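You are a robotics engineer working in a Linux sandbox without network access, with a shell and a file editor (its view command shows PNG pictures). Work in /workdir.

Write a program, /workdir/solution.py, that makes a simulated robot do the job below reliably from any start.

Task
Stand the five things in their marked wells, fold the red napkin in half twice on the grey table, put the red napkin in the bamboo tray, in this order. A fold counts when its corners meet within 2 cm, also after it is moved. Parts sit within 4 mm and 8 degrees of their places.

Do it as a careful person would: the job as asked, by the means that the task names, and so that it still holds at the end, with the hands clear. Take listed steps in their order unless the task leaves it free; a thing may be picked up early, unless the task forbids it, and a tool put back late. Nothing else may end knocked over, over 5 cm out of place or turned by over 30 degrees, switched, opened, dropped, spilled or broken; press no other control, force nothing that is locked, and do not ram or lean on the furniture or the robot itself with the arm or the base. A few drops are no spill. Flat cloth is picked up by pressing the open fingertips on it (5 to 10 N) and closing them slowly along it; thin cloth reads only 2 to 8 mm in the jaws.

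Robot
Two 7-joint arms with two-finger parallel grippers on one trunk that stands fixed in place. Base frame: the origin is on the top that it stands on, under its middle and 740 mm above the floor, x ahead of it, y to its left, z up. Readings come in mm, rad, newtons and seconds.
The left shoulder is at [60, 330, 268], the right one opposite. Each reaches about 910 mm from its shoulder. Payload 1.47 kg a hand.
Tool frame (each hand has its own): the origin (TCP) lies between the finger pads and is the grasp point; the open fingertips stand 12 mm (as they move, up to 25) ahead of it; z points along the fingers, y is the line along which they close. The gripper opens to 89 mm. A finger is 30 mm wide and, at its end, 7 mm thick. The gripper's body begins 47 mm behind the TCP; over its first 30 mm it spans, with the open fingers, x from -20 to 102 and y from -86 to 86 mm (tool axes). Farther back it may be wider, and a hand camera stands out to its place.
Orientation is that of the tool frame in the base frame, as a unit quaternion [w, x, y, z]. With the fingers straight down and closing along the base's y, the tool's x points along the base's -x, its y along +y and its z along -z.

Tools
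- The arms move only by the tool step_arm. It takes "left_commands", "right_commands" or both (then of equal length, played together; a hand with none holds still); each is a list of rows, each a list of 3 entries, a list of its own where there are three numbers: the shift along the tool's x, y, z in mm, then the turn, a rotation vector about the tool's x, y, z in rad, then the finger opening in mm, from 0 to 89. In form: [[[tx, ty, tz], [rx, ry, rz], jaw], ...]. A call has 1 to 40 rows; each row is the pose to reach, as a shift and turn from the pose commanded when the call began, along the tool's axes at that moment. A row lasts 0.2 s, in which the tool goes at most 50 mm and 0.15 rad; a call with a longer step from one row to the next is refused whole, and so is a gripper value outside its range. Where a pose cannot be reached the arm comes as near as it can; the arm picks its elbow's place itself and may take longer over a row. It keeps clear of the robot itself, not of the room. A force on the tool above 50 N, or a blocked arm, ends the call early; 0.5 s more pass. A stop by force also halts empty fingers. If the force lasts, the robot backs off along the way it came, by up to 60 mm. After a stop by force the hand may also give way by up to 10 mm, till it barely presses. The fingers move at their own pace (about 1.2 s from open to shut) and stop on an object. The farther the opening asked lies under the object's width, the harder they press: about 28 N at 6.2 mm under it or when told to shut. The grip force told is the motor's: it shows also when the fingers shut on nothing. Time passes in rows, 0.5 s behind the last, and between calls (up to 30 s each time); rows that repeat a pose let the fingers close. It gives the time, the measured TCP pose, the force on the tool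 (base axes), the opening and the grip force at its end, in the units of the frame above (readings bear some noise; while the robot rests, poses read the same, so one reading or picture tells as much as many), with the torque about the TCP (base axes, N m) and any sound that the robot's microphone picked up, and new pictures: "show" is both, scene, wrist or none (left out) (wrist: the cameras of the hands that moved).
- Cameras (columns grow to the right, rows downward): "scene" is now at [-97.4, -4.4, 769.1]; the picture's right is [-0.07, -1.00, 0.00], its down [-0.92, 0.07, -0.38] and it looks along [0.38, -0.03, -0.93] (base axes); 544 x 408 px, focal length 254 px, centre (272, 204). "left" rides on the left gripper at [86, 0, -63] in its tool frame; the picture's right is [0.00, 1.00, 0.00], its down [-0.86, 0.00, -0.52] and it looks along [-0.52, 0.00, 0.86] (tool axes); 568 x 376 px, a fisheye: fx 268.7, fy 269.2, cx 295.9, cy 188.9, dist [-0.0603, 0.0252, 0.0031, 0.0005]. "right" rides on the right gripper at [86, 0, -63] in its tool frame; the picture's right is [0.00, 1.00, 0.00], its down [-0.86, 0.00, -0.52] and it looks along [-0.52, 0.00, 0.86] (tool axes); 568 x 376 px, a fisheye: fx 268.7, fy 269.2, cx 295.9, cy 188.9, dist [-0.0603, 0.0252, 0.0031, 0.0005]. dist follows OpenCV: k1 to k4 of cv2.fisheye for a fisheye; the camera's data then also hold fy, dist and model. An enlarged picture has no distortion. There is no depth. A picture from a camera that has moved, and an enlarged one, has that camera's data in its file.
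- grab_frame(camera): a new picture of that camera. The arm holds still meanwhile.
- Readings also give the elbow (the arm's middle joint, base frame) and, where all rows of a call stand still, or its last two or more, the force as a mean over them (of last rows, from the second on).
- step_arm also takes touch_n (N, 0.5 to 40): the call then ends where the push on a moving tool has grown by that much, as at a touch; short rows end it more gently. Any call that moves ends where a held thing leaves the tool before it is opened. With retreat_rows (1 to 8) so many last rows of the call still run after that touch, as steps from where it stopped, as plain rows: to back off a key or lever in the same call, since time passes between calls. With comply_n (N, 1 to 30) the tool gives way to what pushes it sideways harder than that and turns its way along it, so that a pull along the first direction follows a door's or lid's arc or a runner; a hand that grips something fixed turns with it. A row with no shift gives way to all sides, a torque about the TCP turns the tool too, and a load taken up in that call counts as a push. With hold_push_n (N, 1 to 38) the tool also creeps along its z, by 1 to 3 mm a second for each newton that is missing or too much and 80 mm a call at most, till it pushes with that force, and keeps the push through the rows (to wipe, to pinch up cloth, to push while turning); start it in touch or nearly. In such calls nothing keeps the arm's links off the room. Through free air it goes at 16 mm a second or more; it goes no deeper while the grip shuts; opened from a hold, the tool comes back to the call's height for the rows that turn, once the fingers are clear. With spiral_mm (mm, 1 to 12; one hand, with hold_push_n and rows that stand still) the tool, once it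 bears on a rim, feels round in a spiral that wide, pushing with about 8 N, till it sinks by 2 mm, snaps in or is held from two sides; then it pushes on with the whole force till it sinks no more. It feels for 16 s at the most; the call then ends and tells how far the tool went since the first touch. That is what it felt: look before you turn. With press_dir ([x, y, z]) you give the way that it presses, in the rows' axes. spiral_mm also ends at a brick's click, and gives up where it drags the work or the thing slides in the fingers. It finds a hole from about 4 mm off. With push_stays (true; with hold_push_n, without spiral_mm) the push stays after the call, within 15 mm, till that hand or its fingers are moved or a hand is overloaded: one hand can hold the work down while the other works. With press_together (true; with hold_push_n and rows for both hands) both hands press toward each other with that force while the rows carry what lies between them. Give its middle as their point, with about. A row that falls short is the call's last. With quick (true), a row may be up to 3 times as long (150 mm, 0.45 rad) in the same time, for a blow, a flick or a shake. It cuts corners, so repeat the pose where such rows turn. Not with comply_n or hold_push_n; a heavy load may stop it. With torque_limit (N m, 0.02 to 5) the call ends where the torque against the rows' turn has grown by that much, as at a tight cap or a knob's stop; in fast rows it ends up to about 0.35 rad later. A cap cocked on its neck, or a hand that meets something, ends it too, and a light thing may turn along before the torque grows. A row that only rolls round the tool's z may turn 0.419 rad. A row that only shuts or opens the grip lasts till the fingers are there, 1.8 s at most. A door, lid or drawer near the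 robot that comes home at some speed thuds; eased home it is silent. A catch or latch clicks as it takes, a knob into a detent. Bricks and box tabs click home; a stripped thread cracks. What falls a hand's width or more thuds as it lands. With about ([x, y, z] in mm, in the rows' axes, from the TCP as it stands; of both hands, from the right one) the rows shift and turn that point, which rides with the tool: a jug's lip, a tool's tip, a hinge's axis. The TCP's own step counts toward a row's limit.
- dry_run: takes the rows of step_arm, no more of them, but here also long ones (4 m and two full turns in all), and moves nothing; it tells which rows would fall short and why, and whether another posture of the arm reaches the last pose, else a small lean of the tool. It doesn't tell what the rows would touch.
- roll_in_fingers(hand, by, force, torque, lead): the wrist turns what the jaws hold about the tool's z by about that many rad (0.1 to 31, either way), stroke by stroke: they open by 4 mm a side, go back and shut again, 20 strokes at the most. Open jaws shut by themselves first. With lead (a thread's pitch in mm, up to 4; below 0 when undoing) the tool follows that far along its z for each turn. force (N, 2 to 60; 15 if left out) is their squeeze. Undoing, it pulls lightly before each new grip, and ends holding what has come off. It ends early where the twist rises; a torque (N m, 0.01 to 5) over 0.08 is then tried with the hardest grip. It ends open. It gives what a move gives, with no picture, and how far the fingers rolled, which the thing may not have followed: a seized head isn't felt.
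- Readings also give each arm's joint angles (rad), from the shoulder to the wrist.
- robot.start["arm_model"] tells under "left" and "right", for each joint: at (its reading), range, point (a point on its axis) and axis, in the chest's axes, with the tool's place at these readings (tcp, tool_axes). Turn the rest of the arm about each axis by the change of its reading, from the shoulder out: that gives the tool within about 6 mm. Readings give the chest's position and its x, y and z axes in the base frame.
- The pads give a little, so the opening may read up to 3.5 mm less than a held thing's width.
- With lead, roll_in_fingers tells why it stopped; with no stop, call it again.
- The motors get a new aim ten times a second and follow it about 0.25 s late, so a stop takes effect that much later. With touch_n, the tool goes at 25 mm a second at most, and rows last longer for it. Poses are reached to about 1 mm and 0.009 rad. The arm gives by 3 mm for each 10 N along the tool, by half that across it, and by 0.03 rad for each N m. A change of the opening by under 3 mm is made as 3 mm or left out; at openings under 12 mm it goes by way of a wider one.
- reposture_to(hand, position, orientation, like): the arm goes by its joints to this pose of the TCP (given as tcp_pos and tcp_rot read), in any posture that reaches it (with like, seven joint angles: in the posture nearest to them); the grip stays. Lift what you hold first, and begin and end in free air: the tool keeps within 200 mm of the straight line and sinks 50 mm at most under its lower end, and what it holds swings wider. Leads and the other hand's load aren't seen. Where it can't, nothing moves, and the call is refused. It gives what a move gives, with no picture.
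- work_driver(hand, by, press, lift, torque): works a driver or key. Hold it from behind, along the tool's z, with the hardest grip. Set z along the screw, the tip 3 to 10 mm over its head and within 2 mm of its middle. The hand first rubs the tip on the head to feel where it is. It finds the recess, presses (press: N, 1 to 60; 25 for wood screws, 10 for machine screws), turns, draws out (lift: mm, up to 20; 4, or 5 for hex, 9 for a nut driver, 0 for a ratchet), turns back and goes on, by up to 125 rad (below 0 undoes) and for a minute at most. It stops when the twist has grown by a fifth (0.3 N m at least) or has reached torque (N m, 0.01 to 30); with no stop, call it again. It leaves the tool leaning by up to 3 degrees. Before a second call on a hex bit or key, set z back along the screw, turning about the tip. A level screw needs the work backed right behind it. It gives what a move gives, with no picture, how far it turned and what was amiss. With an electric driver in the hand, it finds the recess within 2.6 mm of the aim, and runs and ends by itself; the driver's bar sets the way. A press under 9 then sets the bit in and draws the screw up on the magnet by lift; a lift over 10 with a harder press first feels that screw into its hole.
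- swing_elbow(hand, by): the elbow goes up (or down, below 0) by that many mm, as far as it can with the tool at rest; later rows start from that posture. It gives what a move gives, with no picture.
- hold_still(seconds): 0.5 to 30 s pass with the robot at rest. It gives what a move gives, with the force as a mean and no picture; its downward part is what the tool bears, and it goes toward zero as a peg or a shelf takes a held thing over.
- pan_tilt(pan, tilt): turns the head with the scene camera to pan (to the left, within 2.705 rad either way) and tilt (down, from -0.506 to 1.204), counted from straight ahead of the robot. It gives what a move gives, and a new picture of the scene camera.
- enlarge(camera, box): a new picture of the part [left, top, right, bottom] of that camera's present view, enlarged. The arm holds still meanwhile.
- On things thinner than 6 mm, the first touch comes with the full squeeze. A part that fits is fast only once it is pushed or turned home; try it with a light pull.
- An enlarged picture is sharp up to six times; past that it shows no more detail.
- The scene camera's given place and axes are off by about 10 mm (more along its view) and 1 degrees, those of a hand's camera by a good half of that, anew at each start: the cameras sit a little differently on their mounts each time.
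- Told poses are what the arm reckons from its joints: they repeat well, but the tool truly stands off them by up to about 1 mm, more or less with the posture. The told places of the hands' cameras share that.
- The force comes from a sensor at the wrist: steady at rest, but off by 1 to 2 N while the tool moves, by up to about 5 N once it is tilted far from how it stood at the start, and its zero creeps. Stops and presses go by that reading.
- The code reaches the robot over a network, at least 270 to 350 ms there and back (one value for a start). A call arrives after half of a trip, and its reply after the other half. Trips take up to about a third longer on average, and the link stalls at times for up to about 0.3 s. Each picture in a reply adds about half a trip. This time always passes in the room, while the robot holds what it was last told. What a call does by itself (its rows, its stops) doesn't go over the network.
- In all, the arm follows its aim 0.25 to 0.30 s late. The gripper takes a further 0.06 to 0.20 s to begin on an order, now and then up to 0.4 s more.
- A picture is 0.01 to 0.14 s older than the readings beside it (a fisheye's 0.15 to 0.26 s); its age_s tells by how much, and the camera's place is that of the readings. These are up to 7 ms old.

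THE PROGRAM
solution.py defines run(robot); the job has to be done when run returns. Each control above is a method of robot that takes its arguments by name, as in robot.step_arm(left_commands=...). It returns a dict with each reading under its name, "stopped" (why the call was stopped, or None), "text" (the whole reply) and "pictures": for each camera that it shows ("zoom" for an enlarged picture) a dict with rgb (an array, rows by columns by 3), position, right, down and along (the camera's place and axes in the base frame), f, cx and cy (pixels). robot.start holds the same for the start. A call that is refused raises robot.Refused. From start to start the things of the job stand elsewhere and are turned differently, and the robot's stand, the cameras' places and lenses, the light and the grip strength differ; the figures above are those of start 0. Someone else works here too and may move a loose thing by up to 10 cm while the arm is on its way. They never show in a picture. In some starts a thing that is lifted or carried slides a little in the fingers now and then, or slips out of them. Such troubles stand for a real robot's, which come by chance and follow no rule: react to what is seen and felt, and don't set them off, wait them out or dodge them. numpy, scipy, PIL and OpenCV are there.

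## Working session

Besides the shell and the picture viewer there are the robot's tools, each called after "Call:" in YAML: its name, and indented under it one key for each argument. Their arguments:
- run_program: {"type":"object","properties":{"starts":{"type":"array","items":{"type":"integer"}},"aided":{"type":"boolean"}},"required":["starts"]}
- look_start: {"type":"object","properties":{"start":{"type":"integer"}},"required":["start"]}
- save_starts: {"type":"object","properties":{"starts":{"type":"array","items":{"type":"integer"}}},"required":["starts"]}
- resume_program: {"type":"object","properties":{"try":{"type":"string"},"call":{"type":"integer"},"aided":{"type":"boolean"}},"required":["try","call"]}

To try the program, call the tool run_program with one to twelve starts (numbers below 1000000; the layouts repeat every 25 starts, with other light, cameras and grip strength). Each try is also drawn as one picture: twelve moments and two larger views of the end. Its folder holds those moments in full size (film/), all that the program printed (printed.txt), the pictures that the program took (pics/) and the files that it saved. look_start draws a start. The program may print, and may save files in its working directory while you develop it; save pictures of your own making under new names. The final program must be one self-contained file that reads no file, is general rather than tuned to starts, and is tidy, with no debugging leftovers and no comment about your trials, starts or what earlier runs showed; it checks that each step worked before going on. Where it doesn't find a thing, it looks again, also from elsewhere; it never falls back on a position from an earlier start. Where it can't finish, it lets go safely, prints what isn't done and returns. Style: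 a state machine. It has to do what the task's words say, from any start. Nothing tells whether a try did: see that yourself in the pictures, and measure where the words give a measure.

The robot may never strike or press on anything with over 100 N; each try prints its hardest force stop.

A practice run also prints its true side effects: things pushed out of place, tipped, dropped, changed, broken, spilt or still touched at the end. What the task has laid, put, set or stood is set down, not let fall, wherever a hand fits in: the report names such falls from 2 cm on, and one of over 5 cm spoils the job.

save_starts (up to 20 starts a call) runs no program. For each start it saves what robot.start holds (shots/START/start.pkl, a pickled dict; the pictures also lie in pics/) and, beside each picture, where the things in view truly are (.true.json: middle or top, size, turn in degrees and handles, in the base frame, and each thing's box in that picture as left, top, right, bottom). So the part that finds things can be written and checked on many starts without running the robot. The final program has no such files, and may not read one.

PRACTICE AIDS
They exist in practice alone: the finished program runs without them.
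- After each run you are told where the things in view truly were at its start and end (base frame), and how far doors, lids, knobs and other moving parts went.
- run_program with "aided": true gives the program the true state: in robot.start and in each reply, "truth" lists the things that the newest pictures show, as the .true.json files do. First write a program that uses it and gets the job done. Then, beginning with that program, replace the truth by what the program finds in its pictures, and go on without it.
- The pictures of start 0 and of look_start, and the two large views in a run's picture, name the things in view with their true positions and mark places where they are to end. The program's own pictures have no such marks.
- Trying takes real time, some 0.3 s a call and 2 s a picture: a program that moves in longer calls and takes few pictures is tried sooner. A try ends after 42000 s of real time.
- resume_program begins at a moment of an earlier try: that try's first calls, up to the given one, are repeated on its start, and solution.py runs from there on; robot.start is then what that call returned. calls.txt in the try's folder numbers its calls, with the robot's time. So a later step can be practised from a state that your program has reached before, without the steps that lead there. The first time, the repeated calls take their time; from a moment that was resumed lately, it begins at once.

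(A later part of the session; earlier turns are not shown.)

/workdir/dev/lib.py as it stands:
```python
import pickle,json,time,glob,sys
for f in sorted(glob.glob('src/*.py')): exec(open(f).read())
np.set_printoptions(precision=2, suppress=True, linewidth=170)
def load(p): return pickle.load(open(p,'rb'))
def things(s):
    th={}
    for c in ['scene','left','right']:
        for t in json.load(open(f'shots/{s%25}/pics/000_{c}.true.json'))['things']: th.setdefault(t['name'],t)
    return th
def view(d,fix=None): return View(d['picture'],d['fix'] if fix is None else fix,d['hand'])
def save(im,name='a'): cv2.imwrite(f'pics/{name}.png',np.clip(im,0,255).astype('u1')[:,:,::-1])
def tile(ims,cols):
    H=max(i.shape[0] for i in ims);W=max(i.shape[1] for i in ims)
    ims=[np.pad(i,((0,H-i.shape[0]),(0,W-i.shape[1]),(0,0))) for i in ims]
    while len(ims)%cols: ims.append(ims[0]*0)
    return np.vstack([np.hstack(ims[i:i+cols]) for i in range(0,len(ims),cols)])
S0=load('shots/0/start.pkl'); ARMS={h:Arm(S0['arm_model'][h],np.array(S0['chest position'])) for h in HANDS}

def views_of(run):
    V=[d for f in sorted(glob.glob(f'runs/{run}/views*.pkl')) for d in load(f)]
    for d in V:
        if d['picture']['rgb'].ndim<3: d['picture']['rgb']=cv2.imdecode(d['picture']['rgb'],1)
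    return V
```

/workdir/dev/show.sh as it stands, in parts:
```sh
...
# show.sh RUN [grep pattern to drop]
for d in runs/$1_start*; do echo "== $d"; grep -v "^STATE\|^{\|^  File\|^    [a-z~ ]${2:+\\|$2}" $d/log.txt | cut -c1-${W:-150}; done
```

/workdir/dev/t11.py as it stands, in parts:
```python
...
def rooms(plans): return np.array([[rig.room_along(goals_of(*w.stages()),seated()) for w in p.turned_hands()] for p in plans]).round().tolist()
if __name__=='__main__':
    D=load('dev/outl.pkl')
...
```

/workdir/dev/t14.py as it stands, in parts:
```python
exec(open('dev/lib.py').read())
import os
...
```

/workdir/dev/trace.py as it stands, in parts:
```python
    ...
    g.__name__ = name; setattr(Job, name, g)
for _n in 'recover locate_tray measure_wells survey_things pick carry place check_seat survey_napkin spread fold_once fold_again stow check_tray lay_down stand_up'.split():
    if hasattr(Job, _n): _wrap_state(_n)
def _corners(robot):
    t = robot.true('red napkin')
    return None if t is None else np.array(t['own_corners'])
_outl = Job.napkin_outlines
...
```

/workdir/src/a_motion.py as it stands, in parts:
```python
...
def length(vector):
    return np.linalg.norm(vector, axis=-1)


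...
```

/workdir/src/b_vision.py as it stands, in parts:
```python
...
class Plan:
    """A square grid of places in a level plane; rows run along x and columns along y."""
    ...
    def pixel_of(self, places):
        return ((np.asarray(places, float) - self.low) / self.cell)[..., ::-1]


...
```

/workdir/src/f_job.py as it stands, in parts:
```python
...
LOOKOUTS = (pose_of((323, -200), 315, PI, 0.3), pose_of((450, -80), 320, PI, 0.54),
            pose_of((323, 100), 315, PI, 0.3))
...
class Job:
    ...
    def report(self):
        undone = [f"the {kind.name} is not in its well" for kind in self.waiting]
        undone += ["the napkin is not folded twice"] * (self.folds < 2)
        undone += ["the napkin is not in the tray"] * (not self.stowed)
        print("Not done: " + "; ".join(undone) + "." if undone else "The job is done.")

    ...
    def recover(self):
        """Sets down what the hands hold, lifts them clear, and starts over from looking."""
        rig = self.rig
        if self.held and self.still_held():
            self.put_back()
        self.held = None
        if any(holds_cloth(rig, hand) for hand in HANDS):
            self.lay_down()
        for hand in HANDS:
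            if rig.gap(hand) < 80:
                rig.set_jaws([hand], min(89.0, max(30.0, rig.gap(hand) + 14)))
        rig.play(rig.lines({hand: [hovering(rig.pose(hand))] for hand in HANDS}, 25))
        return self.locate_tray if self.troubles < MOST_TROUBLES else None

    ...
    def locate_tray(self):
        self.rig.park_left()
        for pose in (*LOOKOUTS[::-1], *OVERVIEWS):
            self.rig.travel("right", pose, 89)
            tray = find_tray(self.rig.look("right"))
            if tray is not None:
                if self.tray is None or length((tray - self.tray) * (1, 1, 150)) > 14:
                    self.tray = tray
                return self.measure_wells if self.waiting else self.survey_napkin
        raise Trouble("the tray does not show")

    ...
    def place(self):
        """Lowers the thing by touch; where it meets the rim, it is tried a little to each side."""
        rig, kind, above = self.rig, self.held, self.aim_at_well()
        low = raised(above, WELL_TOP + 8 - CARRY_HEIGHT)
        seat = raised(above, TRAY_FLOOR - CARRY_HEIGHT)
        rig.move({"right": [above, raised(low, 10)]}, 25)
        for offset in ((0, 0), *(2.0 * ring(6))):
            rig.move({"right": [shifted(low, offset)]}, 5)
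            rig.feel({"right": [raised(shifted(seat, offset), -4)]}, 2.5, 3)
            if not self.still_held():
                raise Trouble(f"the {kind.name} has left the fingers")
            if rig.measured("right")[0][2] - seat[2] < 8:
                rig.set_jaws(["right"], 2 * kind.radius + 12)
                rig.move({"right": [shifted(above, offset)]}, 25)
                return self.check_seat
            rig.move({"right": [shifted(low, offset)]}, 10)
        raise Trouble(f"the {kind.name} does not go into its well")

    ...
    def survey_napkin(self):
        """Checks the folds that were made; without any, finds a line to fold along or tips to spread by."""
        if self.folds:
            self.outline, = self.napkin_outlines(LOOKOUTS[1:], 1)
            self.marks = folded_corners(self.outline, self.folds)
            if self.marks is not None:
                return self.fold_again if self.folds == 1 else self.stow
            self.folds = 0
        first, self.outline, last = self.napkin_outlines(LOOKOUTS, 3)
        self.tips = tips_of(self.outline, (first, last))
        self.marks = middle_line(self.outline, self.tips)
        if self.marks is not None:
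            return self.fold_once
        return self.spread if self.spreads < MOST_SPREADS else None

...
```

Call:
run_program:
  starts: [0,3,4,9,11,13,14,17,19,20]
  aided: true

```text
start 0: the program ran to its end; ended at 986 s after 402 calls; force stops 0; side effects: none; picture: runs/041_start0/film.png
truly, at the start (base frame, mm): salt shaker middle [89.0, -233.0, 32.0], turned -155.0 degrees; pepper shaker middle [356.0, -372.0, 32.0], turned -31.0 degrees; oil cruet middle [430.0, -299.0, 38.0], turned -31.0 degrees; toothpick case middle [225.0, -190.0, 36.0], turned 85.0 degrees; water cup middle [337.0, -213.0, 36.0], turned -119.0 degrees; red napkin middle [321.0, -45.0, 18.0], its own corners [[302.0, -93.0, 1.0], [224.0, -34.0, 17.0], [289.0, 75.0, 1.0], [430.0, -140.0, 3.0]], 32% lying open; grey table top [153.0, -15.0, 0.0], turned -90.0 degrees; taste tray top [341.0, 270.0, 5.0], turned 90.0 degrees; hand grip middle [285.0, -560.0, 6.0], turned 90.0 degrees; bamboo tray middle [301.0, 270.0, 10.0], turned 90.0 degrees; seed catcher middle [285.0, -655.0, 10.0], turned 90.0 degrees; cap nut middle [195.0, -555.0, 9.0], turned -90.0 degrees
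truly, at the end (base frame, mm): salt shaker middle [188.0, 169.0, 37.0], turned 92.0 degrees; pepper shaker middle [188.0, 215.0, 37.0], turned 9.0 degrees; oil cruet middle [188.0, 264.0, 43.0], turned -28.0 degrees; toothpick case middle [187.0, 308.0, 41.0], turned 60.0 degrees; water cup middle [188.0, 359.0, 41.0], turned -111.0 degrees; red napkin middle [332.0, 226.0, 17.0], its own corners [[257.0, 310.0, 6.0], [274.0, 301.0, 11.0], [287.0, 168.0, 6.0], [284.0, 184.0, 6.0]], 25% lying open; grey table top [153.0, -15.0, 0.0], turned -90.0 degrees; taste tray top [340.0, 270.0, 5.0], turned 90.0 degrees; red mailer left inner wall middle [345.0, 624.0, 2.0], turned to 0.0 degrees (shut 90.0, open 0.0); red mailer left wall top middle [345.0, 657.0, 2.0], turned to 0.0 degrees (shut 90.0, open 0.0); red mailer left outer wall middle [345.0, 691.0, 2.0], turned to -0.0 degrees (shut 90.0, open 0.0); red mailer left front ear middle [426.0, 702.0, 2.0], turned to -0.0 degrees (shut 90.0, open 0.0); sea salt tin middle [301.0, 525.0, 9.0], turned 176.0 degrees; red mailer left back ear middle [263.0, 702.0, 2.0], turned to 0.0 degrees (shut 90.0, open 0.0); red mailer middle [345.0, 810.0, 2.0], turned 90.0 degrees; red mailer front wall middle [427.0, 810.0, 2.0], turned to 0.0 degrees (shut 90.0, open 0.0)
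truly, parts that move: red mailer left inner wall turns from 90 (shut) to 0 (open) degrees: 0 at the start, 0 to 0 on the way, 0 at the end; red mailer left front ear turns from 90 (shut) to 0 (open) degrees: -0 at the start, -0 to -0 on the way, -0 at the end; red mailer left lid wing turns from 90 (shut) to 0 (open) degrees: 0 at the start, 0 to 0 on the way, 0 at the end; red mailer back wall turns from 90 (shut) to 0 (open) degrees: -0 at the start, -0 to -0 on the way, -0 at the end; red mailer lid turns from 90 (shut) to 0 (open) degrees: -0 at the start, -0 to -0 on the way, -0 at the end; red mailer tuck flap turns from 90 (shut) to 0 (open) degrees: -0 at the start, -0 to -0 on the way, -0 at the end; red mailer left wall top turns from 90 (shut) to 0 (open) degrees: 0 at the start, 0 to 0 on the way, 0 at the end; red mailer left outer wall turns from 90 (shut) to 0 (open) degrees: -0 at the start, -0 to -0 on the way, -0 at the end

start 3: the program ran to its end; ended at 241 s after 133 calls; force stops 0; side effects: none; picture: runs/041_start3/film.png
truly, at the start (base frame, mm): salt shaker middle [305.0, -242.0, 32.0], turned -105.0 degrees; pepper shaker middle [420.0, -136.0, 32.0], turned -98.0 degrees; oil cruet middle [434.0, -238.0, 38.0], turned -70.0 degrees; toothpick case middle [164.0, -179.0, 36.0], turned 111.0 degrees; water cup middle [248.0, -344.0, 36.0], turned -140.0 degrees; red napkin middle [308.0, -49.0, 18.0], its own corners [[294.0, -97.0, 1.0], [199.0, -58.0, 10.0], [226.0, 35.0, 1.0], [438.0, -57.0, 1.0]], 32% lying open; grey table top [154.0, 35.0, 0.0], turned -90.0 degrees; taste tray top [341.0, 320.0, 5.0], turned 90.0 degrees; hand grip middle [285.0, -510.0, 6.0], turned 90.0 degrees; bamboo tray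 middle [301.0, 320.0, 10.0], turned 90.0 degrees; cap nut middle [195.0, -505.0, 9.0], turned -90.0 degrees; seed catcher middle [285.0, -605.0, 10.0], turned 90.0 degrees; crossbar middle [205.0, -635.0, 9.0], turned 90.0 degrees
truly, at the end (base frame, mm): salt shaker middle [305.0, -242.0, 32.0], turned -105.0 degrees; pepper shaker middle [370.0, -173.0, 15.0], turned -55.0 degrees; oil cruet middle [186.0, 314.0, 43.0], turned -51.0 degrees; toothpick case middle [187.0, 359.0, 41.0], turned 85.0 degrees; water cup middle [187.0, 410.0, 41.0], turned -102.0 degrees; red napkin middle [308.0, -49.0, 18.0], its own corners [[294.0, -97.0, 1.0], [199.0, -58.0, 10.0], [226.0, 35.0, 1.0], [438.0, -57.0, 1.0]], 32% lying open; grey table top [154.0, 35.0, 0.0], turned -90.0 degrees; taste tray top [339.0, 320.0, 5.0], turned 90.0 degrees; red mailer left inner wall middle [345.0, 674.0, 2.0], turned to 0.0 degrees (shut 90.0, open 0.0); sea salt tin middle [301.0, 575.0, 9.0], turned 176.0 degrees; red mailer left wall top middle [345.0, 707.0, 2.0], turned to 0.0 degrees (shut 90.0, open 0.0); red mailer left outer wall middle [345.0, 741.0, 2.0], turned to -0.0 degrees (shut 90.0, open 0.0); red mailer left front ear middle [426.0, 752.0, 2.0], turned to -0.0 degrees (shut 90.0, open 0.0); red mailer left back ear middle [263.0, 752.0, 2.0], turned to 0.0 degrees (shut 90.0, open 0.0); red mailer left lid wing middle [180.0, 761.0, 2.0], turned to 0.0 degrees (shut 90.0, open 0.0); red mailer middle [345.0, 860.0, 2.0], turned 90.0 degrees
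truly, parts that move: red mailer left inner wall turns from 90 (shut) to 0 (open) degrees: 0 at the start, 0 to 0 on the way, 0 at the end; red mailer left wall top turns from 90 (shut) to 0 (open) degrees: 0 at the start, 0 to 0 on the way, 0 at the end; red mailer left outer wall turns from 90 (shut) to 0 (open) degrees: -0 at the start, -0 to -0 on the way, -0 at the end; red mailer left front ear turns from 90 (shut) to 0 (open) degrees: -0 at the start, -0 to -0 on the way, -0 at the end; red mailer front wall turns from 90 (shut) to 0 (open) degrees: 0 at the start, 0 to 0 on the way, 0 at the end; red mailer left back ear turns from 90 (shut) to 0 (open) degrees: 0 at the start, 0 to 0 on the way, 0 at the end; red mailer left lid wing turns from 90 (shut) to 0 (open) degrees: 0 at the start, 0 to 0 on the way, 0 at the end; red mailer lid turns from 90 (shut) to 0 (open) degrees: -0 at the start, -0 to -0 on the way, -0 at the end

start 4: the program ran to its end; ended at 775 s after 343 calls; force stops 0; side effects: none; picture: runs/041_start4/film.png
truly, at the start (base frame, mm): salt shaker middle [196.0, -393.0, 32.0], turned -167.0 degrees; pepper shaker middle [302.0, -407.0, 32.0], turned 54.0 degrees; oil cruet middle [305.0, -344.0, 38.0], turned 80.0 degrees; toothpick case middle [472.0, -392.0, 36.0], turned -77.0 degrees; water cup middle [267.0, -251.0, 36.0], turned -92.0 degrees; red napkin middle [316.0, -94.0, 19.0], its own corners [[304.0, -132.0, 1.0], [221.0, -126.0, 17.0], [270.0, 28.0, 1.0], [414.0, -113.0, 1.0]], 33% lying open; grey table top [153.0, -15.0, 0.0], turned -90.0 degrees; taste tray top [341.0, 270.0, 5.0], turned 90.0 degrees; hand grip middle [285.0, -560.0, 6.0], turned 90.0 degrees; seed catcher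 middle [285.0, -655.0, 10.0], turned 90.0 degrees; cap nut middle [195.0, -555.0, 9.0], turned -90.0 degrees; crossbar middle [205.0, -685.0, 9.0], turned 90.0 degrees; juice cup middle [285.0, -745.0, 20.0], turned 90.0 degrees; star nut middle [148.0, -675.0, 9.0], turned -90.0 degrees; washer middle [85.0, -551.0, 17.0], turned 90.0 degrees; press spindle middle [85.0, -650.0, 49.0], turned 90.0 degrees
truly, at the end (base frame, mm): salt shaker middle [187.0, 170.0, 37.0], turned -110.0 degrees; pepper shaker middle [187.0, 216.0, 37.0], turned 104.0 degrees; oil cruet middle [187.0, 264.0, 43.0], turned 115.0 degrees; toothpick case middle [187.0, 309.0, 41.0], turned -37.0 degrees; water cup middle [188.0, 360.0, 41.0], turned -83.0 degrees; red napkin middle [310.0, -108.0, 4.0], its own corners [[458.0, 58.0, 1.0], [286.0, 20.0, 23.0], [196.0, -265.0, 5.0], [458.0, -256.0, 1.0]], 73% lying open; grey table top [153.0, -15.0, 0.0], turned -90.0 degrees; taste tray top [340.0, 270.0, 5.0], turned 90.0 degrees; red mailer left inner wall middle [345.0, 624.0, 2.0], turned to 0.0 degrees (shut 90.0, open 0.0); red mailer left wall top middle [345.0, 657.0, 2.0], turned to 0.0 degrees (shut 90.0, open 0.0); red mailer left outer wall middle [345.0, 691.0, 2.0], turned to -0.0 degrees (shut 90.0, open 0.0); red mailer left front ear middle [426.0, 702.0, 2.0], turned to -0.0 degrees (shut 90.0, open 0.0); sea salt tin middle [301.0, 525.0, 9.0], turned 176.0 degrees; red mailer left back ear middle [263.0, 702.0, 2.0], turned to 0.0 degrees (shut 90.0, open 0.0); red mailer middle [345.0, 810.0, 2.0], turned 90.0 degrees; red mailer front wall middle [427.0, 810.0, 2.0], turned to 0.0 degrees (shut 90.0, open 0.0)
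truly, parts that move: red mailer left wall top turns from 90 (shut) to 0 (open) degrees: 0 at the start, 0 to 0 on the way, 0 at the end; red mailer left inner wall turns from 90 (shut) to 0 (open) degrees: 0 at the start, 0 to 0 on the way, 0 at the end; red mailer left outer wall turns from 90 (shut) to 0 (open) degrees: -0 at the start, -0 to -0 on the way, -0 at the end; red mailer left front ear turns from 90 (shut) to 0 (open) degrees: -0 at the start, -0 to -0 on the way, -0 at the end; red mailer front wall turns from 90 (shut) to 0 (open) degrees: 0 at the start, 0 to 0 on the way, 0 at the end; red mailer left lid wing turns from 90 (shut) to 0 (open) degrees: 0 at the start, 0 to 0 on the way, 0 at the end; red mailer left back ear turns from 90 (shut) to 0 (open) degrees: 0 at the start, 0 to 0 on the way, 0 at the end

start 9: the program ran to its end; ended at 988 s after 413 calls; force stops 0; side effects: none; picture: runs/041_start9/film.png
truly, at the start (base frame, mm): salt shaker middle [361.0, -404.0, 32.0], turned 144.0 degrees; pepper shaker middle [326.0, -347.0, 32.0], turned -86.0 degrees; oil cruet middle [206.0, -293.0, 38.0], turned 124.0 degrees; toothpick case middle [432.0, -283.0, 36.0], turned 7.0 degrees; water cup middle [387.0, -212.0, 36.0], turned 179.0 degrees; red napkin middle [278.0, -18.0, 17.0], its own corners [[245.0, -89.0, 5.0], [171.0, -16.0, 19.0], [210.0, 87.0, 1.0], [431.0, -29.0, 1.0]], 36% lying open; grey table top [153.0, -15.0, 0.0], turned -90.0 degrees; taste tray top [341.0, 270.0, 5.0], turned 90.0 degrees; hand grip middle [285.0, -560.0, 6.0], turned 90.0 degrees; seed catcher middle [285.0, -655.0, 10.0], turned 90.0 degrees; cap nut middle [195.0, -555.0, 9.0], turned -90.0 degrees
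truly, at the end (base frame, mm): salt shaker middle [186.0, 170.0, 37.0], turned -171.0 degrees; pepper shaker middle [186.0, 215.0, 37.0], turned -91.0 degrees; oil cruet middle [187.0, 264.0, 43.0], turned 141.0 degrees; toothpick case middle [187.0, 308.0, 41.0], turned 32.0 degrees; water cup middle [187.0, 359.0, 41.0], turned -170.0 degrees; red napkin middle [329.0, 3.0, 6.0], its own corners [[346.0, -34.0, 1.0], [178.0, 50.0, 9.0], [272.0, -182.0, 9.0], [522.0, 5.0, -16.0]], 62% lying open; grey table top [153.0, -15.0, 0.0], turned -90.0 degrees; taste tray top [340.0, 270.0, 5.0], turned 90.0 degrees; red mailer left inner wall middle [345.0, 624.0, 2.0], turned to 0.0 degrees (shut 90.0, open 0.0); red mailer left wall top middle [345.0, 657.0, 2.0], turned to 0.0 degrees (shut 90.0, open 0.0); red mailer left outer wall middle [345.0, 691.0, 2.0], turned to -0.0 degrees (shut 90.0, open 0.0); red mailer left front ear middle [426.0, 702.0, 2.0], turned to -0.0 degrees (shut 90.0, open 0.0); sea salt tin middle [301.0, 525.0, 9.0], turned 176.0 degrees; red mailer left back ear middle [263.0, 702.0, 2.0], turned to 0.0 degrees (shut 90.0, open 0.0); red mailer middle [345.0, 810.0, 2.0], turned 90.0 degrees; red mailer front wall middle [427.0, 810.0, 2.0], turned to 0.0 degrees (shut 90.0, open 0.0)
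truly, parts that move: red mailer left inner wall turns from 90 (shut) to 0 (open) degrees: 0 at the start, 0 to 0 on the way, 0 at the end; red mailer left wall top turns from 90 (shut) to 0 (open) degrees: 0 at the start, 0 to 0 on the way, 0 at the end; red mailer left outer wall turns from 90 (shut) to 0 (open) degrees: -0 at the start, -0 to -0 on the way, -0 at the end; red mailer left front ear turns from 90 (shut) to 0 (open) degrees: -0 at the start, -0 to -0 on the way, -0 at the end; red mailer front wall turns from 90 (shut) to 0 (open) degrees: 0 at the start, 0 to 0 on the way, 0 at the end; red mailer left lid wing turns from 90 (shut) to 0 (open) degrees: 0 at the start, 0 to 0 on the way, 0 at the end; red mailer left back ear turns from 90 (shut) to 0 (open) degrees: 0 at the start, 0 to 0 on the way, 0 at the end

start 11: the program ran to its end; ended at 907 s after 384 calls; force stops 0; side effects: none; picture: runs/041_start11/film.png
truly, at the start (base frame, mm): salt shaker middle [318.0, -351.0, 32.0], turned 96.0 degrees; pepper shaker middle [449.0, -274.0, 32.0], turned 166.0 degrees; oil cruet middle [257.0, -265.0, 38.0], turned 100.0 degrees; toothpick case middle [441.0, -345.0, 36.0], turned -108.0 degrees; water cup middle [212.0, -386.0, 36.0], turned 164.0 degrees; red napkin middle [261.0, -110.0, 19.0], its own corners [[250.0, -168.0, 1.0], [146.0, -79.0, 30.0], [213.0, 8.0, 1.0], [392.0, -174.0, 4.0]], 33% lying open; grey table top [153.0, -65.0, 0.0], turned -90.0 degrees; taste tray top [341.0, 220.0, 5.0], turned 90.0 degrees; hand grip middle [285.0, -610.0, 6.0], turned 90.0 degrees; cap nut middle [195.0, -605.0, 9.0], turned -90.0 degrees; seed catcher middle [285.0, -705.0, 10.0], turned 90.0 degrees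; bamboo tray middle [301.0, 220.0, 10.0], turned 90.0 degrees
truly, at the end (base frame, mm): salt shaker middle [188.0, 121.0, 37.0], turned 131.0 degrees; pepper shaker middle [188.0, 166.0, 37.0], turned -172.0 degrees; oil cruet middle [188.0, 214.0, 43.0], turned 112.0 degrees; toothpick case middle [188.0, 259.0, 41.0], turned -75.0 degrees; water cup middle [188.0, 309.0, 41.0], turned -144.0 degrees; red napkin middle [332.0, -57.0, 4.0], its own corners [[408.0, -66.0, 1.0], [480.0, -81.0, 4.0], [260.0, -258.0, 6.0], [177.0, 6.0, 1.0]], 71% lying open; grey table top [153.0, -65.0, 0.0], turned -90.0 degrees; taste tray top [341.0, 220.0, 5.0], turned 90.0 degrees; red mailer left outer wall middle [345.0, 641.0, 2.0], turned to -0.0 degrees (shut 90.0, open 0.0); red mailer left wall top middle [345.0, 607.0, 2.0], turned to 0.0 degrees (shut 90.0, open 0.0); red mailer left front ear middle [426.0, 652.0, 2.0], turned to -0.0 degrees (shut 90.0, open 0.0); red mailer left inner wall middle [345.0, 574.0, 2.0], turned to 0.0 degrees (shut 90.0, open 0.0); red mailer left back ear middle [263.0, 652.0, 2.0], turned to 0.0 degrees (shut 90.0, open 0.0); red mailer middle [345.0, 760.0, 2.0], turned 90.0 degrees; red mailer front wall middle [427.0, 760.0, 2.0], turned to 0.0 degrees (shut 90.0, open 0.0); red mailer back wall middle [261.0, 760.0, 2.0], turned to -0.0 degrees (shut 90.0, open 0.0)
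truly, parts that move: red mailer front wall turns from 90 (shut) to 0 (open) degrees: 0 at the start, 0 to 0 on the way, 0 at the end; red mailer back wall turns from 90 (shut) to 0 (open) degrees: -0 at the start, -0 to -0 on the way, -0 at the end; red mailer left lid wing turns from 90 (shut) to 0 (open) degrees: 0 at the start, 0 to 0 on the way, 0 at the end; red mailer lid turns from 90 (shut) to 0 (open) degrees: -0 at the start, -0 to -0 on the way, -0 at the end; red mailer tuck flap turns from 90 (shut) to 0 (open) degrees: -0 at the start, -0 to -0 on the way, -0 at the end; red mailer left outer wall turns from 90 (shut) to 0 (open) degrees: -0 at the start, -0 to -0 on the way, -0 at the end; red mailer left wall top turns from 90 (shut) to 0 (open) degrees: 0 at the start, 0 to 0 on the way, 0 at the end; red mailer left front ear turns from 90 (shut) to 0 (open) degrees: -0 at the start, -0 to -0 on the way, -0 at the end

start 13: the program ran to its end; ended at 835 s after 479 calls; force stops 0; side effects: taste napkin on the floor; picture: runs/041_start13/film.png
truly, at the start (base frame, mm): salt shaker middle [341.0, -261.0, 32.0], turned -125.0 degrees; pepper shaker middle [218.0, -204.0, 32.0], turned -9.0 degrees; oil cruet middle [374.0, -450.0, 38.0], turned 9.0 degrees; toothpick case middle [188.0, -428.0, 36.0], turned 8.0 degrees; water cup middle [416.0, -346.0, 36.0], turned 105.0 degrees; red napkin middle [249.0, -69.0, 17.0], its own corners [[226.0, -95.0, 1.0], [147.0, -51.0, 20.0], [232.0, 50.0, 1.0], [335.0, -126.0, 1.0]], 31% lying open; grey table top [154.0, -15.0, 0.0], turned -90.0 degrees; taste tray top [340.0, 270.0, 5.0], turned 90.0 degrees; hand grip middle [286.0, -560.0, 6.0], turned 90.0 degrees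; seed catcher middle [285.0, -655.0, 10.0], turned 90.0 degrees; cap nut middle [196.0, -555.0, 9.0], turned -90.0 degrees; bamboo tray middle [300.0, 270.0, 10.0], turned 90.0 degrees; juice cup middle [286.0, -745.0, 20.0], turned 90.0 degrees; crossbar middle [206.0, -685.0, 9.0], turned 90.0 degrees
truly, at the end (base frame, mm): salt shaker middle [187.0, 169.0, 37.0], turned -115.0 degrees; pepper shaker middle [188.0, 215.0, 37.0], turned -26.0 degrees; oil cruet middle [186.0, 263.0, 43.0], turned 62.0 degrees; toothpick case middle [187.0, 308.0, 41.0], turned 84.0 degrees; water cup middle [188.0, 359.0, 41.0], turned 146.0 degrees; red napkin middle [497.0, 58.0, -729.0], its own corners [[504.0, 222.0, -739.0], [487.0, 1.0, -739.0], [463.0, -143.0, -736.0], [437.0, 93.0, -730.0]], 26% lying open; grey table top [154.0, -15.0, 0.0], turned -90.0 degrees; taste tray top [340.0, 269.0, 5.0], turned 90.0 degrees; red mailer left inner wall middle [344.0, 624.0, 2.0], turned to 0.0 degrees (shut 90.0, open 0.0); red mailer left wall top middle [344.0, 657.0, 2.0], turned to 0.0 degrees (shut 90.0, open 0.0); red mailer left outer wall middle [344.0, 691.0, 2.0], turned to -0.0 degrees (shut 90.0, open 0.0); red mailer left front ear middle [426.0, 702.0, 2.0], turned to -0.0 degrees (shut 90.0, open 0.0); sea salt tin middle [301.0, 525.0, 9.0], turned 176.0 degrees; red mailer left back ear middle [263.0, 702.0, 2.0], turned to 0.0 degrees (shut 90.0, open 0.0); red mailer middle [344.0, 810.0, 2.0], turned 90.0 degrees; red mailer front wall middle [427.0, 810.0, 2.0], turned to 0.0 degrees (shut 90.0, open 0.0)
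truly, parts that move: red mailer left wall top turns from 90 (shut) to 0 (open) degrees: 0 at the start, 0 to 0 on the way, 0 at the end; red mailer left inner wall turns from 90 (shut) to 0 (open) degrees: 0 at the start, 0 to 0 on the way, 0 at the end; red mailer left outer wall turns from 90 (shut) to 0 (open) degrees: -0 at the start, -0 to -0 on the way, -0 at the end; red mailer left front ear turns from 90 (shut) to 0 (open) degrees: -0 at the start, -0 to -0 on the way, -0 at the end; red mailer left back ear turns from 90 (shut) to 0 (open) degrees: 0 at the start, 0 to 0 on the way, 0 at the end; red mailer front wall turns from 90 (shut) to 0 (open) degrees: 0 at the start, 0 to 0 on the way, 0 at the end

start 14: the program ran to its end; ended at 714 s after 308 calls; force stops 0; side effects: none; picture: runs/041_start14/film.png
truly, at the start (base frame, mm): salt shaker middle [227.0, -360.0, 32.0], turned -15.0 degrees; pepper shaker middle [329.0, -342.0, 32.0], turned -91.0 degrees; oil cruet middle [410.0, -435.0, 38.0], turned 173.0 degrees; toothpick case middle [338.0, -393.0, 36.0], turned 178.0 degrees; water cup middle [231.0, -272.0, 36.0], turned -147.0 degrees; red napkin middle [250.0, -139.0, 19.0], its own corners [[218.0, -178.0, 1.0], [135.0, -112.0, 23.0], [194.0, -50.0, 1.0], [373.0, -195.0, 1.0]], 32% lying open; grey table top [153.0, -65.0, 0.0], turned -90.0 degrees; taste tray top [341.0, 220.0, 5.0], turned 90.0 degrees; hand grip middle [285.0, -610.0, 6.0], turned 90.0 degrees; cap nut middle [195.0, -605.0, 9.0], turned -90.0 degrees; seed catcher middle [285.0, -705.0, 10.0], turned 90.0 degrees; crossbar middle [205.0, -735.0, 9.0], turned 90.0 degrees; juice cup middle [285.0, -795.0, 20.0], turned 90.0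 degrees; washer middle [85.0, -601.0, 17.0], turned 90.0 degrees; star nut middle [148.0, -725.0, 9.0], turned -90.0 degrees; press spindle middle [85.0, -700.0, 49.0], turned 90.0 degrees
truly, at the end (base frame, mm): salt shaker middle [188.0, 120.0, 37.0], turned 27.0 degrees; pepper shaker middle [188.0, 166.0, 37.0], turned -56.0 degrees; oil cruet middle [188.0, 214.0, 43.0], turned -139.0 degrees; toothpick case middle [188.0, 259.0, 41.0], turned -139.0 degrees; water cup middle [187.0, 309.0, 41.0], turned -136.0 degrees; red napkin middle [296.0, -103.0, 4.0], its own corners [[138.0, -193.0, 1.0], [145.0, 51.0, 1.0], [467.0, 49.0, 1.0], [414.0, -232.0, 1.0]], 85% lying open; grey table top [153.0, -65.0, 0.0], turned -90.0 degrees; taste tray top [340.0, 220.0, 5.0], turned 90.0 degrees; red mailer left outer wall middle [345.0, 641.0, 2.0], turned to -0.0 degrees (shut 90.0, open 0.0); red mailer left wall top middle [345.0, 607.0, 2.0], turned to 0.0 degrees (shut 90.0, open 0.0); red mailer left front ear middle [426.0, 652.0, 2.0], turned to -0.0 degrees (shut 90.0, open 0.0); red mailer left inner wall middle [345.0, 574.0, 2.0], turned to 0.0 degrees (shut 90.0, open 0.0); red mailer left back ear middle [263.0, 652.0, 2.0], turned to 0.0 degrees (shut 90.0, open 0.0); red mailer middle [345.0, 760.0, 2.0], turned 90.0 degrees; red mailer front wall middle [427.0, 760.0, 2.0], turned to 0.0 degrees (shut 90.0, open 0.0); red mailer back wall middle [261.0, 760.0, 2.0], turned to -0.0 degrees (shut 90.0, open 0.0)
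truly, parts that move: red mailer left outer wall turns from 90 (shut) to 0 (open) degrees: -0 at the start, -0 to -0 on the way, -0 at the end; red mailer left wall top turns from 90 (shut) to 0 (open) degrees: 0 at the start, 0 to 0 on the way, 0 at the end; red mailer left front ear turns from 90 (shut) to 0 (open) degrees: -0 at the start, -0 to -0 on the way, -0 at the end; red mailer left inner wall turns from 90 (shut) to 0 (open) degrees: 0 at the start, 0 to 0 on the way, 0 at the end; red mailer left back ear turns from 90 (shut) to 0 (open) degrees: 0 at the start, 0 to 0 on the way, 0 at the end; red mailer front wall turns from 90 (shut) to 0 (open) degrees: 0 at the start, 0 to 0 on the way, 0 at the end; red mailer back wall turns from 90 (shut) to 0 (open) degrees: -0 at the start, -0 to -0 on the way, -0 at the end

start 17: the program ran to its end; ended at 640 s after 360 calls; force stops 0; side effects: none; picture: runs/041_start17/film.png
truly, at the start (base frame, mm): salt shaker middle [430.0, -211.0, 32.0], turned 27.0 degrees; pepper shaker middle [216.0, -187.0, 32.0], turned 47.0 degrees; oil cruet middle [359.0, -304.0, 38.0], turned 61.0 degrees; toothpick case middle [475.0, -420.0, 36.0], turned -155.0 degrees; water cup middle [394.0, -393.0, 36.0], turned 111.0 degrees; red napkin middle [312.0, -84.0, 18.0], its own corners [[287.0, -110.0, 1.0], [208.0, -35.0, 29.0], [278.0, 32.0, 1.0], [426.0, -142.0, 1.0]], 32% lying open; grey table top [153.0, -15.0, 0.0], turned -90.0 degrees; taste tray top [340.0, 270.0, 5.0], turned 90.0 degrees; hand grip middle [286.0, -560.0, 6.0], turned 90.0 degrees; bamboo tray middle [300.0, 270.0, 10.0], turned 90.0 degrees; cap nut middle [195.0, -555.0, 9.0], turned -90.0 degrees; seed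 catcher middle [285.0, -655.0, 10.0], turned 90.0 degrees
truly, at the end (base frame, mm): salt shaker middle [430.0, -211.0, 32.0], turned 27.0 degrees; pepper shaker middle [216.0, -187.0, 32.0], turned 47.0 degrees; oil cruet middle [359.0, -304.0, 38.0], turned 61.0 degrees; toothpick case middle [187.0, 309.0, 41.0], turned -113.0 degrees; water cup middle [394.0, -393.0, 36.0], turned 111.0 degrees; red napkin middle [312.0, -84.0, 18.0], its own corners [[287.0, -110.0, 1.0], [208.0, -35.0, 29.0], [278.0, 32.0, 1.0], [426.0, -142.0, 1.0]], 32% lying open; grey table top [153.0, -15.0, 0.0], turned -90.0 degrees; taste tray top [340.0, 270.0, 5.0], turned 90.0 degrees; bamboo tray middle [300.0, 270.0, 10.0], turned 90.0 degrees; red mailer left inner wall middle [344.0, 624.0, 2.0], turned to 0.0 degrees (shut 90.0, open 0.0); red mailer left wall top middle [344.0, 657.0, 2.0], turned to 0.0 degrees (shut 90.0, open 0.0); red mailer left outer wall middle [344.0, 691.0, 2.0], turned to -0.0 degrees (shut 90.0, open 0.0); red mailer left front ear middle [426.0, 702.0, 2.0], turned to -0.0 degrees (shut 90.0, open 0.0); sea salt tin middle [300.0, 525.0, 9.0], turned 176.0 degrees; red mailer left back ear middle [263.0, 702.0, 2.0], turned to 0.0 degrees (shut 90.0, open 0.0); red mailer middle [344.0, 810.0, 2.0], turned 90.0 degrees
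truly, parts that move: red mailer left wall top turns from 90 (shut) to 0 (open) degrees: 0 at the start, 0 to 0 on the way, 0 at the end; red mailer left inner wall turns from 90 (shut) to 0 (open) degrees: 0 at the start, 0 to 0 on the way, 0 at the end; red mailer left outer wall turns from 90 (shut) to 0 (open) degrees: -0 at the start, -0 to -0 on the way, -0 at the end; red mailer left front ear turns from 90 (shut) to 0 (open) degrees: -0 at the start, -0 to -0 on the way, -0 at the end; red mailer front wall turns from 90 (shut) to 0 (open) degrees: 0 at the start, 0 to 0 on the way, 0 at the end; red mailer left back ear turns from 90 (shut) to 0 (open) degrees: 0 at the start, 0 to 0 on the way, 0 at the end

start 19: the program ran to its end; ended at 878 s after 412 calls; force stops 0; side effects: none; picture: runs/041_start19/film.png
truly, at the start (base frame, mm): salt shaker middle [344.0, -375.0, 32.0], turned -40.0 degrees; pepper shaker middle [434.0, -275.0, 32.0], turned -85.0 degrees; oil cruet middle [188.0, -210.0, 38.0], turned -135.0 degrees; toothpick case middle [404.0, -338.0, 36.0], turned 104.0 degrees; water cup middle [234.0, -396.0, 36.0], turned -122.0 degrees; red napkin middle [267.0, -50.0, 20.0], its own corners [[243.0, -77.0, 1.0], [164.0, -22.0, 23.0], [229.0, 43.0, 1.0], [378.0, -119.0, 1.0]], 31% lying open; grey table top [153.0, -15.0, 0.0], turned -90.0 degrees; taste tray top [341.0, 270.0, 5.0], turned 90.0 degrees; hand grip middle [285.0, -560.0, 6.0], turned 90.0 degrees; seed catcher middle [285.0, -655.0, 10.0], turned 90.0 degrees; cap nut middle [195.0, -555.0, 9.0], turned -90.0 degrees; bamboo tray middle [301.0, 270.0, 10.0], turned 90.0 degrees; juice cup middle [285.0, -745.0, 20.0], turned 90.0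 degrees
truly, at the end (base frame, mm): salt shaker middle [187.0, 167.0, 37.0], turned -5.0 degrees; pepper shaker middle [187.0, 213.0, 37.0], turned -65.0 degrees; oil cruet middle [187.0, 260.0, 43.0], turned -149.0 degrees; toothpick case middle [186.0, 306.0, 41.0], turned 108.0 degrees; water cup middle [188.0, 358.0, 41.0], turned -63.0 degrees; red napkin middle [312.0, -81.0, 18.0], its own corners [[269.0, -38.0, 9.0], [332.0, -40.0, 6.0], [266.0, -156.0, 9.0], [402.0, -112.0, 1.0]], 16% lying open; grey table top [153.0, -15.0, 0.0], turned -90.0 degrees; taste tray top [339.0, 268.0, 5.0], turned 90.0 degrees; red mailer left wall top middle [345.0, 657.0, 2.0], turned to 0.0 degrees (shut 90.0, open 0.0); red mailer left inner wall middle [345.0, 624.0, 2.0], turned to 0.0 degrees (shut 90.0, open 0.0); red mailer left outer wall middle [345.0, 691.0, 2.0], turned to -0.0 degrees (shut 90.0, open 0.0); red mailer left front ear middle [426.0, 702.0, 2.0], turned to -0.0 degrees (shut 90.0, open 0.0); sea salt tin middle [301.0, 525.0, 9.0], turned 176.0 degrees; red mailer left back ear middle [263.0, 702.0, 2.0], turned to 0.0 degrees (shut 90.0, open 0.0); red mailer middle [345.0, 810.0, 2.0], turned 90.0 degrees; red mailer front wall middle [427.0, 810.0, 2.0], turned to 0.0 degrees (shut 90.0, open 0.0)
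truly, parts that move: red mailer left inner wall turns from 90 (shut) to 0 (open) degrees: 0 at the start, 0 to 0 on the way, 0 at the end; red mailer left lid wing turns from 90 (shut) to 0 (open) degrees: 0 at the start, 0 to 0 on the way, 0 at the end; red mailer back wall turns from 90 (shut) to 0 (open) degrees: -0 at the start, -0 to -0 on the way, -0 at the end; red mailer lid turns from 90 (shut) to 0 (open) degrees: -0 at the start, -0 to -0 on the way, -0 at the end; red mailer right outer wall turns from 90 (shut) to 0 (open) degrees: -0 at the start, -0 to -0 on the way, -0 at the end; red mailer left wall top turns from 90 (shut) to 0 (open) degrees: 0 at the start, 0 to 0 on the way, 0 at the end; red mailer left outer wall turns from 90 (shut) to 0 (open) degrees: -0 at the start, -0 to -0 on the way, -0 at the end; red mailer left front ear turns from 90 (shut) to 0 (open) degrees: -0 at the start, -0 to -0 on the way, -0 at the end

start 20: the program ran to its end; ended at 850 s after 487 calls; force stops 0; side effects: none; picture: runs/041_start20/film.png
truly, at the start (base frame, mm): salt shaker middle [306.0, -185.0, 32.0], turned 112.0 degrees; pepper shaker middle [398.0, -426.0, 32.0], turned -72.0 degrees; oil cruet middle [379.0, -371.0, 38.0], turned 89.0 degrees; toothpick case middle [196.0, -367.0, 36.0], turned 56.0 degrees; water cup middle [298.0, -290.0, 36.0], turned 143.0 degrees; red napkin middle [281.0, -30.0, 17.0], its own corners [[264.0, -87.0, 1.0], [178.0, -21.0, 21.0], [260.0, 77.0, 1.0], [402.0, -99.0, 3.0]], 30% lying open; grey table top [153.0, -15.0, 0.0], turned -90.0 degrees; taste tray top [340.0, 270.0, 5.0], turned 90.0 degrees; spacer tube middle [85.0, -705.0, 53.0], turned 90.0 degrees; press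 spindle middle [85.0, -650.0, 49.0], turned 90.0 degrees; crossbar middle [205.0, -685.0, 9.0], turned 90.0 degrees; spacer tube middle [85.0, -755.0, 53.0], turned 90.0 degrees; juice cup middle [285.0, -745.0, 20.0], turned 90.0 degrees; seed catcher middle [285.0, -655.0, 10.0], turned 90.0 degrees; star nut middle [148.0, -675.0, 9.0], turned -90.0 degrees; star nut middle [148.0, -750.0, 9.0], turned -90.0 degrees
truly, at the end (base frame, mm): salt shaker middle [306.0, -185.0, 32.0], turned 112.0 degrees; pepper shaker middle [404.0, -426.0, 32.0], turned -62.0 degrees; oil cruet middle [188.0, 263.0, 43.0], turned 104.0 degrees; toothpick case middle [189.0, 309.0, 41.0], turned 103.0 degrees; water cup middle [188.0, 359.0, 41.0], turned 165.0 degrees; red napkin middle [281.0, -30.0, 17.0], its own corners [[264.0, -87.0, 1.0], [178.0, -21.0, 21.0], [260.0, 77.0, 1.0], [402.0, -99.0, 3.0]], 30% lying open; grey table top [153.0, -15.0, 0.0], turned -90.0 degrees; taste tray top [341.0, 270.0, 5.0], turned 90.0 degrees; hand grip middle [286.0, -560.0, 6.0], turned 90.0 degrees; red mailer left inner wall middle [344.0, 624.0, 2.0], turned to 0.0 degrees (shut 90.0, open 0.0); red mailer left wall top middle [344.0, 657.0, 2.0], turned to 0.0 degrees (shut 90.0, open 0.0); red mailer left outer wall middle [344.0, 691.0, 2.0], turned to -0.0 degrees (shut 90.0, open 0.0); red mailer left front ear middle [426.0, 702.0, 2.0], turned to -0.0 degrees (shut 90.0, open 0.0); sea salt tin middle [300.0, 525.0, 9.0], turned 176.0 degrees; red mailer left back ear middle [263.0, 702.0, 2.0], turned to 0.0 degrees (shut 90.0, open 0.0); red mailer middle [344.0, 810.0, 2.0], turned 90.0 degrees
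truly, parts that move: red mailer left wall top turns from 90 (shut) to 0 (open) degrees: 0 at the start, 0 to 0 on the way, 0 at the end; red mailer left inner wall turns from 90 (shut) to 0 (open) degrees: 0 at the start, 0 to 0 on the way, 0 at the end; red mailer left outer wall turns from 90 (shut) to 0 (open) degrees: -0 at the start, -0 to -0 on the way, -0 at the end; red mailer left front ear turns from 90 (shut) to 0 (open) degrees: -0 at the start, -0 to -0 on the way, -0 at the end; red mailer front wall turns from 90 (shut) to 0 (open) degrees: 0 at the start, 0 to 0 on the way, 0 at the end; red mailer left back ear turns from 90 (shut) to 0 (open) degrees: 0 at the start, 0 to 0 on the way, 0 at the end; red mailer right front ear turns from 90 (shut) to 0 (open) degrees: -0 at the start, -0 to -0 on the way, -0 at the end
```

```bash
cd /workdir && cat > dev/sum.py <<'EOF'
import sys,re,glob,os
# compact trace: sum.py RUN [cloth]
for d in sorted(glob.glob(f'runs/{sys.argv[1]}*'),key=lambda d:int(d.split('start')[1])):
    out=[]
    for l in open(d+'/log.txt'):
        l=l.rstrip()
        m=re.match(r'STATE (\w+) ([\d.]+) call (\d+)',l)
        if m:
            if m[1] in('spread','fold_once','fold_again','stow','lay_down','stand_up'): out.append(f'{m[1].upper()}@{m[3]}')
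            elif m[1]=='check_seat': out.append('+')
            last=m[3]
        elif l.startswith('Trouble'): out.append(f'[{l[9:60]}@{last}]')
        elif 'TRUE' in l: m=re.search(r'\]\] ([\d.]+) top [\d.]+ max ([\d.]+)',l); out.append(f'{m[1]}'+(f'/{m[2][:-2]}' if float(m[2])<60 else ''))
        elif l.startswith('   pinch '): out.append(''.join(f'{h[0]}{c}' if int(x)<45 else f'{h[0]}x' for h,c,x in re.findall(r"'(left|right)': .*?'corner', (\d), (\d+)",l)))
        elif l.startswith('   pinched') and re.search(r'[\[ ]0\.[04]',l): out.append('miss')
        elif l.startswith(('Not done','The job','Traceback','LOST')): out.append(l[:70])
    short=[]
    for o in out:
        key=re.sub(r'@\d+','',o)
        if short and o[0]=='[' and key==re.sub(r'@\d+|\*+','',short[-1]): short[-1]+='*'
        else: short.append(o)
    print(os.path.basename(d)+':',' '.join(short).replace('+ +','++').replace('+ +','++'))
EOF
python3 dev/sum.py 041
```

```text
041_start0: +++++ 0.32 SPREAD@138 l2r3 0.95 FOLD_ONCE@161 lxrx 0.49 FOLD_AGAIN@180 rx lx 0.33 0.33 SPREAD@212 l3rx [a hand fell short of its goal@212] LAY_DOWN@223 0.27 SPREAD@240 l2r1 0.85 SPREAD@263 l3r0 0.89 SPREAD@295 l3r0 0.92 SPREAD@319 l3r0 0.89 FOLD_ONCE@343 lxrx 0.5 FOLD_AGAIN@361 rx lx 0.25/40 STOW@384 lxrx 0.25 The job is done.
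041_start3: +++ [stopped in row 6 (right hand): the held thing left @112] LOST {'name': 'pepper shaker', 'centre': [370.0, -173.0, 15.0], 'size' Not done: the pepper shaker is not in its well; the salt shaker is not
041_start4: +++++ 0.33 SPREAD@140 l2r3 0.78 SPREAD@163 l2r3 0.83 FOLD_ONCE@185 lxrx 0.49 FOLD_AGAIN@204 rx lx 0.3 0.3 SPREAD@236 l2rx miss rx [a hand fell short of its goal@236] LAY_DOWN@249 0.21 SPREAD@267 l3rx 0.27 SPREAD@289 l2rx miss rx miss rx 0.38 SPREAD@318 l2r3 miss l2 0.73 Not done: the napkin is not folded twice; the napkin is not in the tra
041_start9: +++++ 0.36 SPREAD@137 l2r3 miss r3 0.96 FOLD_ONCE@162 lxrx 0.5 FOLD_AGAIN@180 rx lx 0.25/57 STOW@203 lxrx 0.27 0.27 0.27 SPREAD@233 lx 0.28 SPREAD@256 lxr2 0.68 SPREAD@277 l3r2 miss l3 miss l3 0.82 FOLD_ONCE@307 lxrx miss lx 0.49 FOLD_AGAIN@332 rx lx 0.28 0.28 SPREAD@364 lxrx miss lx 0.68 SPREAD@391 lxrx 0.62 Not done: the napkin is not folded twice; the napkin is not in the tra
041_start11: +++++ 0.33 SPREAD@137 l2r3 l2 0.89 FOLD_ONCE@163 lxrx 0.49 FOLD_AGAIN@182 rx lx 0.27 0.27 SPREAD@214 lxrx miss lxrx 0.27 SPREAD@249 lxrx rx 0.27 SPREAD@274 lxrx 0.69 SPREAD@314 lxrx 0.6 SPREAD@357 l3rx miss l3 0.71 Not done: the napkin is not folded twice; the napkin is not in the tra
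041_start13: +++++ 0.31 SPREAD@147 l2r3 miss l2 0.69 SPREAD@174 l2r3 [the left hand does not hold the napkin@174] LAY_DOWN@184 [the napkin does not show@192]************ Not done: the napkin is not folded twice; the napkin is not in the tra
041_start14: +++++ 0.32 SPREAD@140 l2r3 0.79 SPREAD@163 l3r0 [the left hand does not hold the napkin@163] 0.15 SPREAD@196 r3 0.23 SPREAD@215 l3r1 0.61 SPREAD@246 lxr1 0.64 SPREAD@277 l1r2 0.85 Not done: the napkin is not folded twice; the napkin is not in the tra
041_start17: + [the water cup is not where it was seen@42]************* Not done: the water cup is not in its well; the oil cruet is not in it
041_start19: ++++ [the salt shaker does not go into its well@129] + 0.31 SPREAD@201 l2r3 0.85 FOLD_ONCE@224 lxrx 0.5 FOLD_AGAIN@243 rx lx 0.26/43 0.26/43 SPREAD@275 l1rx rx 0.3 SPREAD@302 l3rx 0.35 SPREAD@326 l3rx 0.4 SPREAD@350 l3rx miss l3 0.44 SPREAD@378 l2rx miss rx [the left hand does not hold the napkin@378] LAY_DOWN@389 [the left arm did not arrive@389] LAY_DOWN@391 0.16 Not done: the napkin is not folded twice; the napkin is not in the tra
041_start20: +++ [the pepper shaker is not in the fingers@89] LOST {'name': 'pepper shaker', 'centre': [401.0, -426.0, 32.0], 'size' [the pepper shaker is not where it was seen@133] [the pepper shaker is not in the fingers@157] LOST {'name': 'pepper shaker', 'centre': [401.0, -426.0, 32.0], 'size' [the pepper shaker is not where it was seen@201]*** [the pepper shaker is not in the fingers@297] LOST {'name': 'pepper shaker', 'centre': [404.0, -426.0, 32.0], 'size' [the pepper shaker is not where it was seen@341] [the pepper shaker is not in the fingers@365] LOST {'name': 'pepper shaker', 'centre': [404.0, -426.0, 32.0], 'size' [the pepper shaker is not where it was seen@409]*** Not done: the pepper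 shaker is not in its well; the salt shaker is not
```

```bash
cd /workdir && cat > dev/pv.py <<'EOF'
# pv.py RUN_startS:from-to ... : plan pictures of the middle lookout in napkin surveys
exec(open('dev/lib.py').read())
P=Plan((110,-340),(520,130),1.6)
def draw(d,label):
    v=view(d); im=np.ascontiguousarray(np.clip(P.draw(v,v.rgb,1.0)[::-1,::-1]*1.25,0,255))
    px=lambda p:tuple(int(a) for a in (np.array(im.shape[1::-1])-1-P.pixel_of(p[:2])))
    t=[t for t in d['truth'] or [] if t['name']=='red napkin']
    for i,c in enumerate(t[0]['own_corners'] if t else []):
        cv2.circle(im,px(np.array(c)),2,(0,255,0),-1); cv2.putText(im,str(i),px(np.array(c)+[-6*i+8,-5,0]),0,0.35,(0,255,0),1)
    cv2.putText(im,label,(2,12),0,0.4,(255,255,0),1); return im
if __name__=='__main__':
    ims=[]
    for a in sys.argv[1:]:
        run,_,r=a.partition(':'); lo,hi=map(int,r.split('-')) if r else (0,9999); last=None
        for d in views_of(run):
            if d['tag']=='survey_napkin' and lo<=d['n']<=hi and length(d['hand'][0]-LOOKOUTS[1][:3])<9:
                c=str([t['own_corners'] for t in d['truth'] or [] if t['name']=='red napkin'])
                if last is None or d['n']-last>9: ims.append(draw(d,f"{run[-2:]} {d['n']}"))
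                last=d['n']
    save(tile(ims,6))
EOF
python3 dev/pv.py 041_start0:150-212 041_start0:335-390 041_start4:180-236 041_start9:150-205 041_start9:300-364 041_start11:150-214 041_start19:215-275 && for s in 0 4 9 11 19; do grep -A7 "STATE fold_again" runs/041_start$s/log.txt | grep -E "pinched|TRUE|square" | cut -c1-130 | tr '\n' ' '; echo; done
```

```text
   pinched [2.0]    pinched [2.4]    TRUE [[314, -51, 1], [200, -109, 1], [267, 63, 7], [269, 42, 1]] 0.33 top 34.0 max 185.0    square [[192, -179], [424, -105], [429, 55], [278, 59]] sides [253. 244. 160. 151.] stray 56.0    pinched [4.0]    pinched [3.2]    TRUE [[283, 61, 5], [303, 46, 7], [267, 57, 1], [268, 64, 1]] 0.25 top 24.0 max 40.0    square [[259, -101], [428, -102], [431, 64], [265, 67]] sides [168. 169. 166. 166.] stray 7.3 
   pinched [3.6]    pinched [2.4]    TRUE [[271, 29, 1], [268, -76, 6], [216, -27, 8], [306, 40, 1]] 0.3 top 33.0 max 122.0    square [[206, -13], [273, -155], [432, -95], [420, 83]] sides [235. 157. 169. 178.] stray 24.0 
   pinched [2.1]    pinched [2.1]    TRUE [[286, 44, 1], [274, 17, 1], [259, -6, 8], [262, 46, 1]] 0.25 top 38.0 max 57.0    square [[253, 39], [267, -119], [430, -110], [422, 56]] sides [170. 159. 163. 166.] stray 6.8    pinched [3.5]    pinched [12.2]    TRUE [[277, 65, 1], [290, 35, 1], [282, -16, 1], [228, -34, 5]] 0.28 top 33.0 max 111.0    square [[266, 63], [235, -128], [430, -102], [437, 58]] sides [171. 193. 196. 161.] stray 28.6 
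   pinched [2.0]    pinched [2.0]    TRUE [[263, 31, 2], [244, 6, 1], [244, 19, 1], [285, 52, 3]] 0.27 top 27.0 max 62.0    square [[235, 34], [270, -141], [432, -104], [425, 55]] sides [191. 179. 166. 159.] stray 19.0 
   pinched [3.6]    pinched [4.3]    TRUE [[274, 64, 1], [266, 59, 2], [265, 67, 4], [304, 50, 4]] 0.26 top 22.0 max 43.0    square [[257, -100], [426, -107], [440, 59], [264, 67]] sides [167. 169. 167. 176.] stray 12.5 
```

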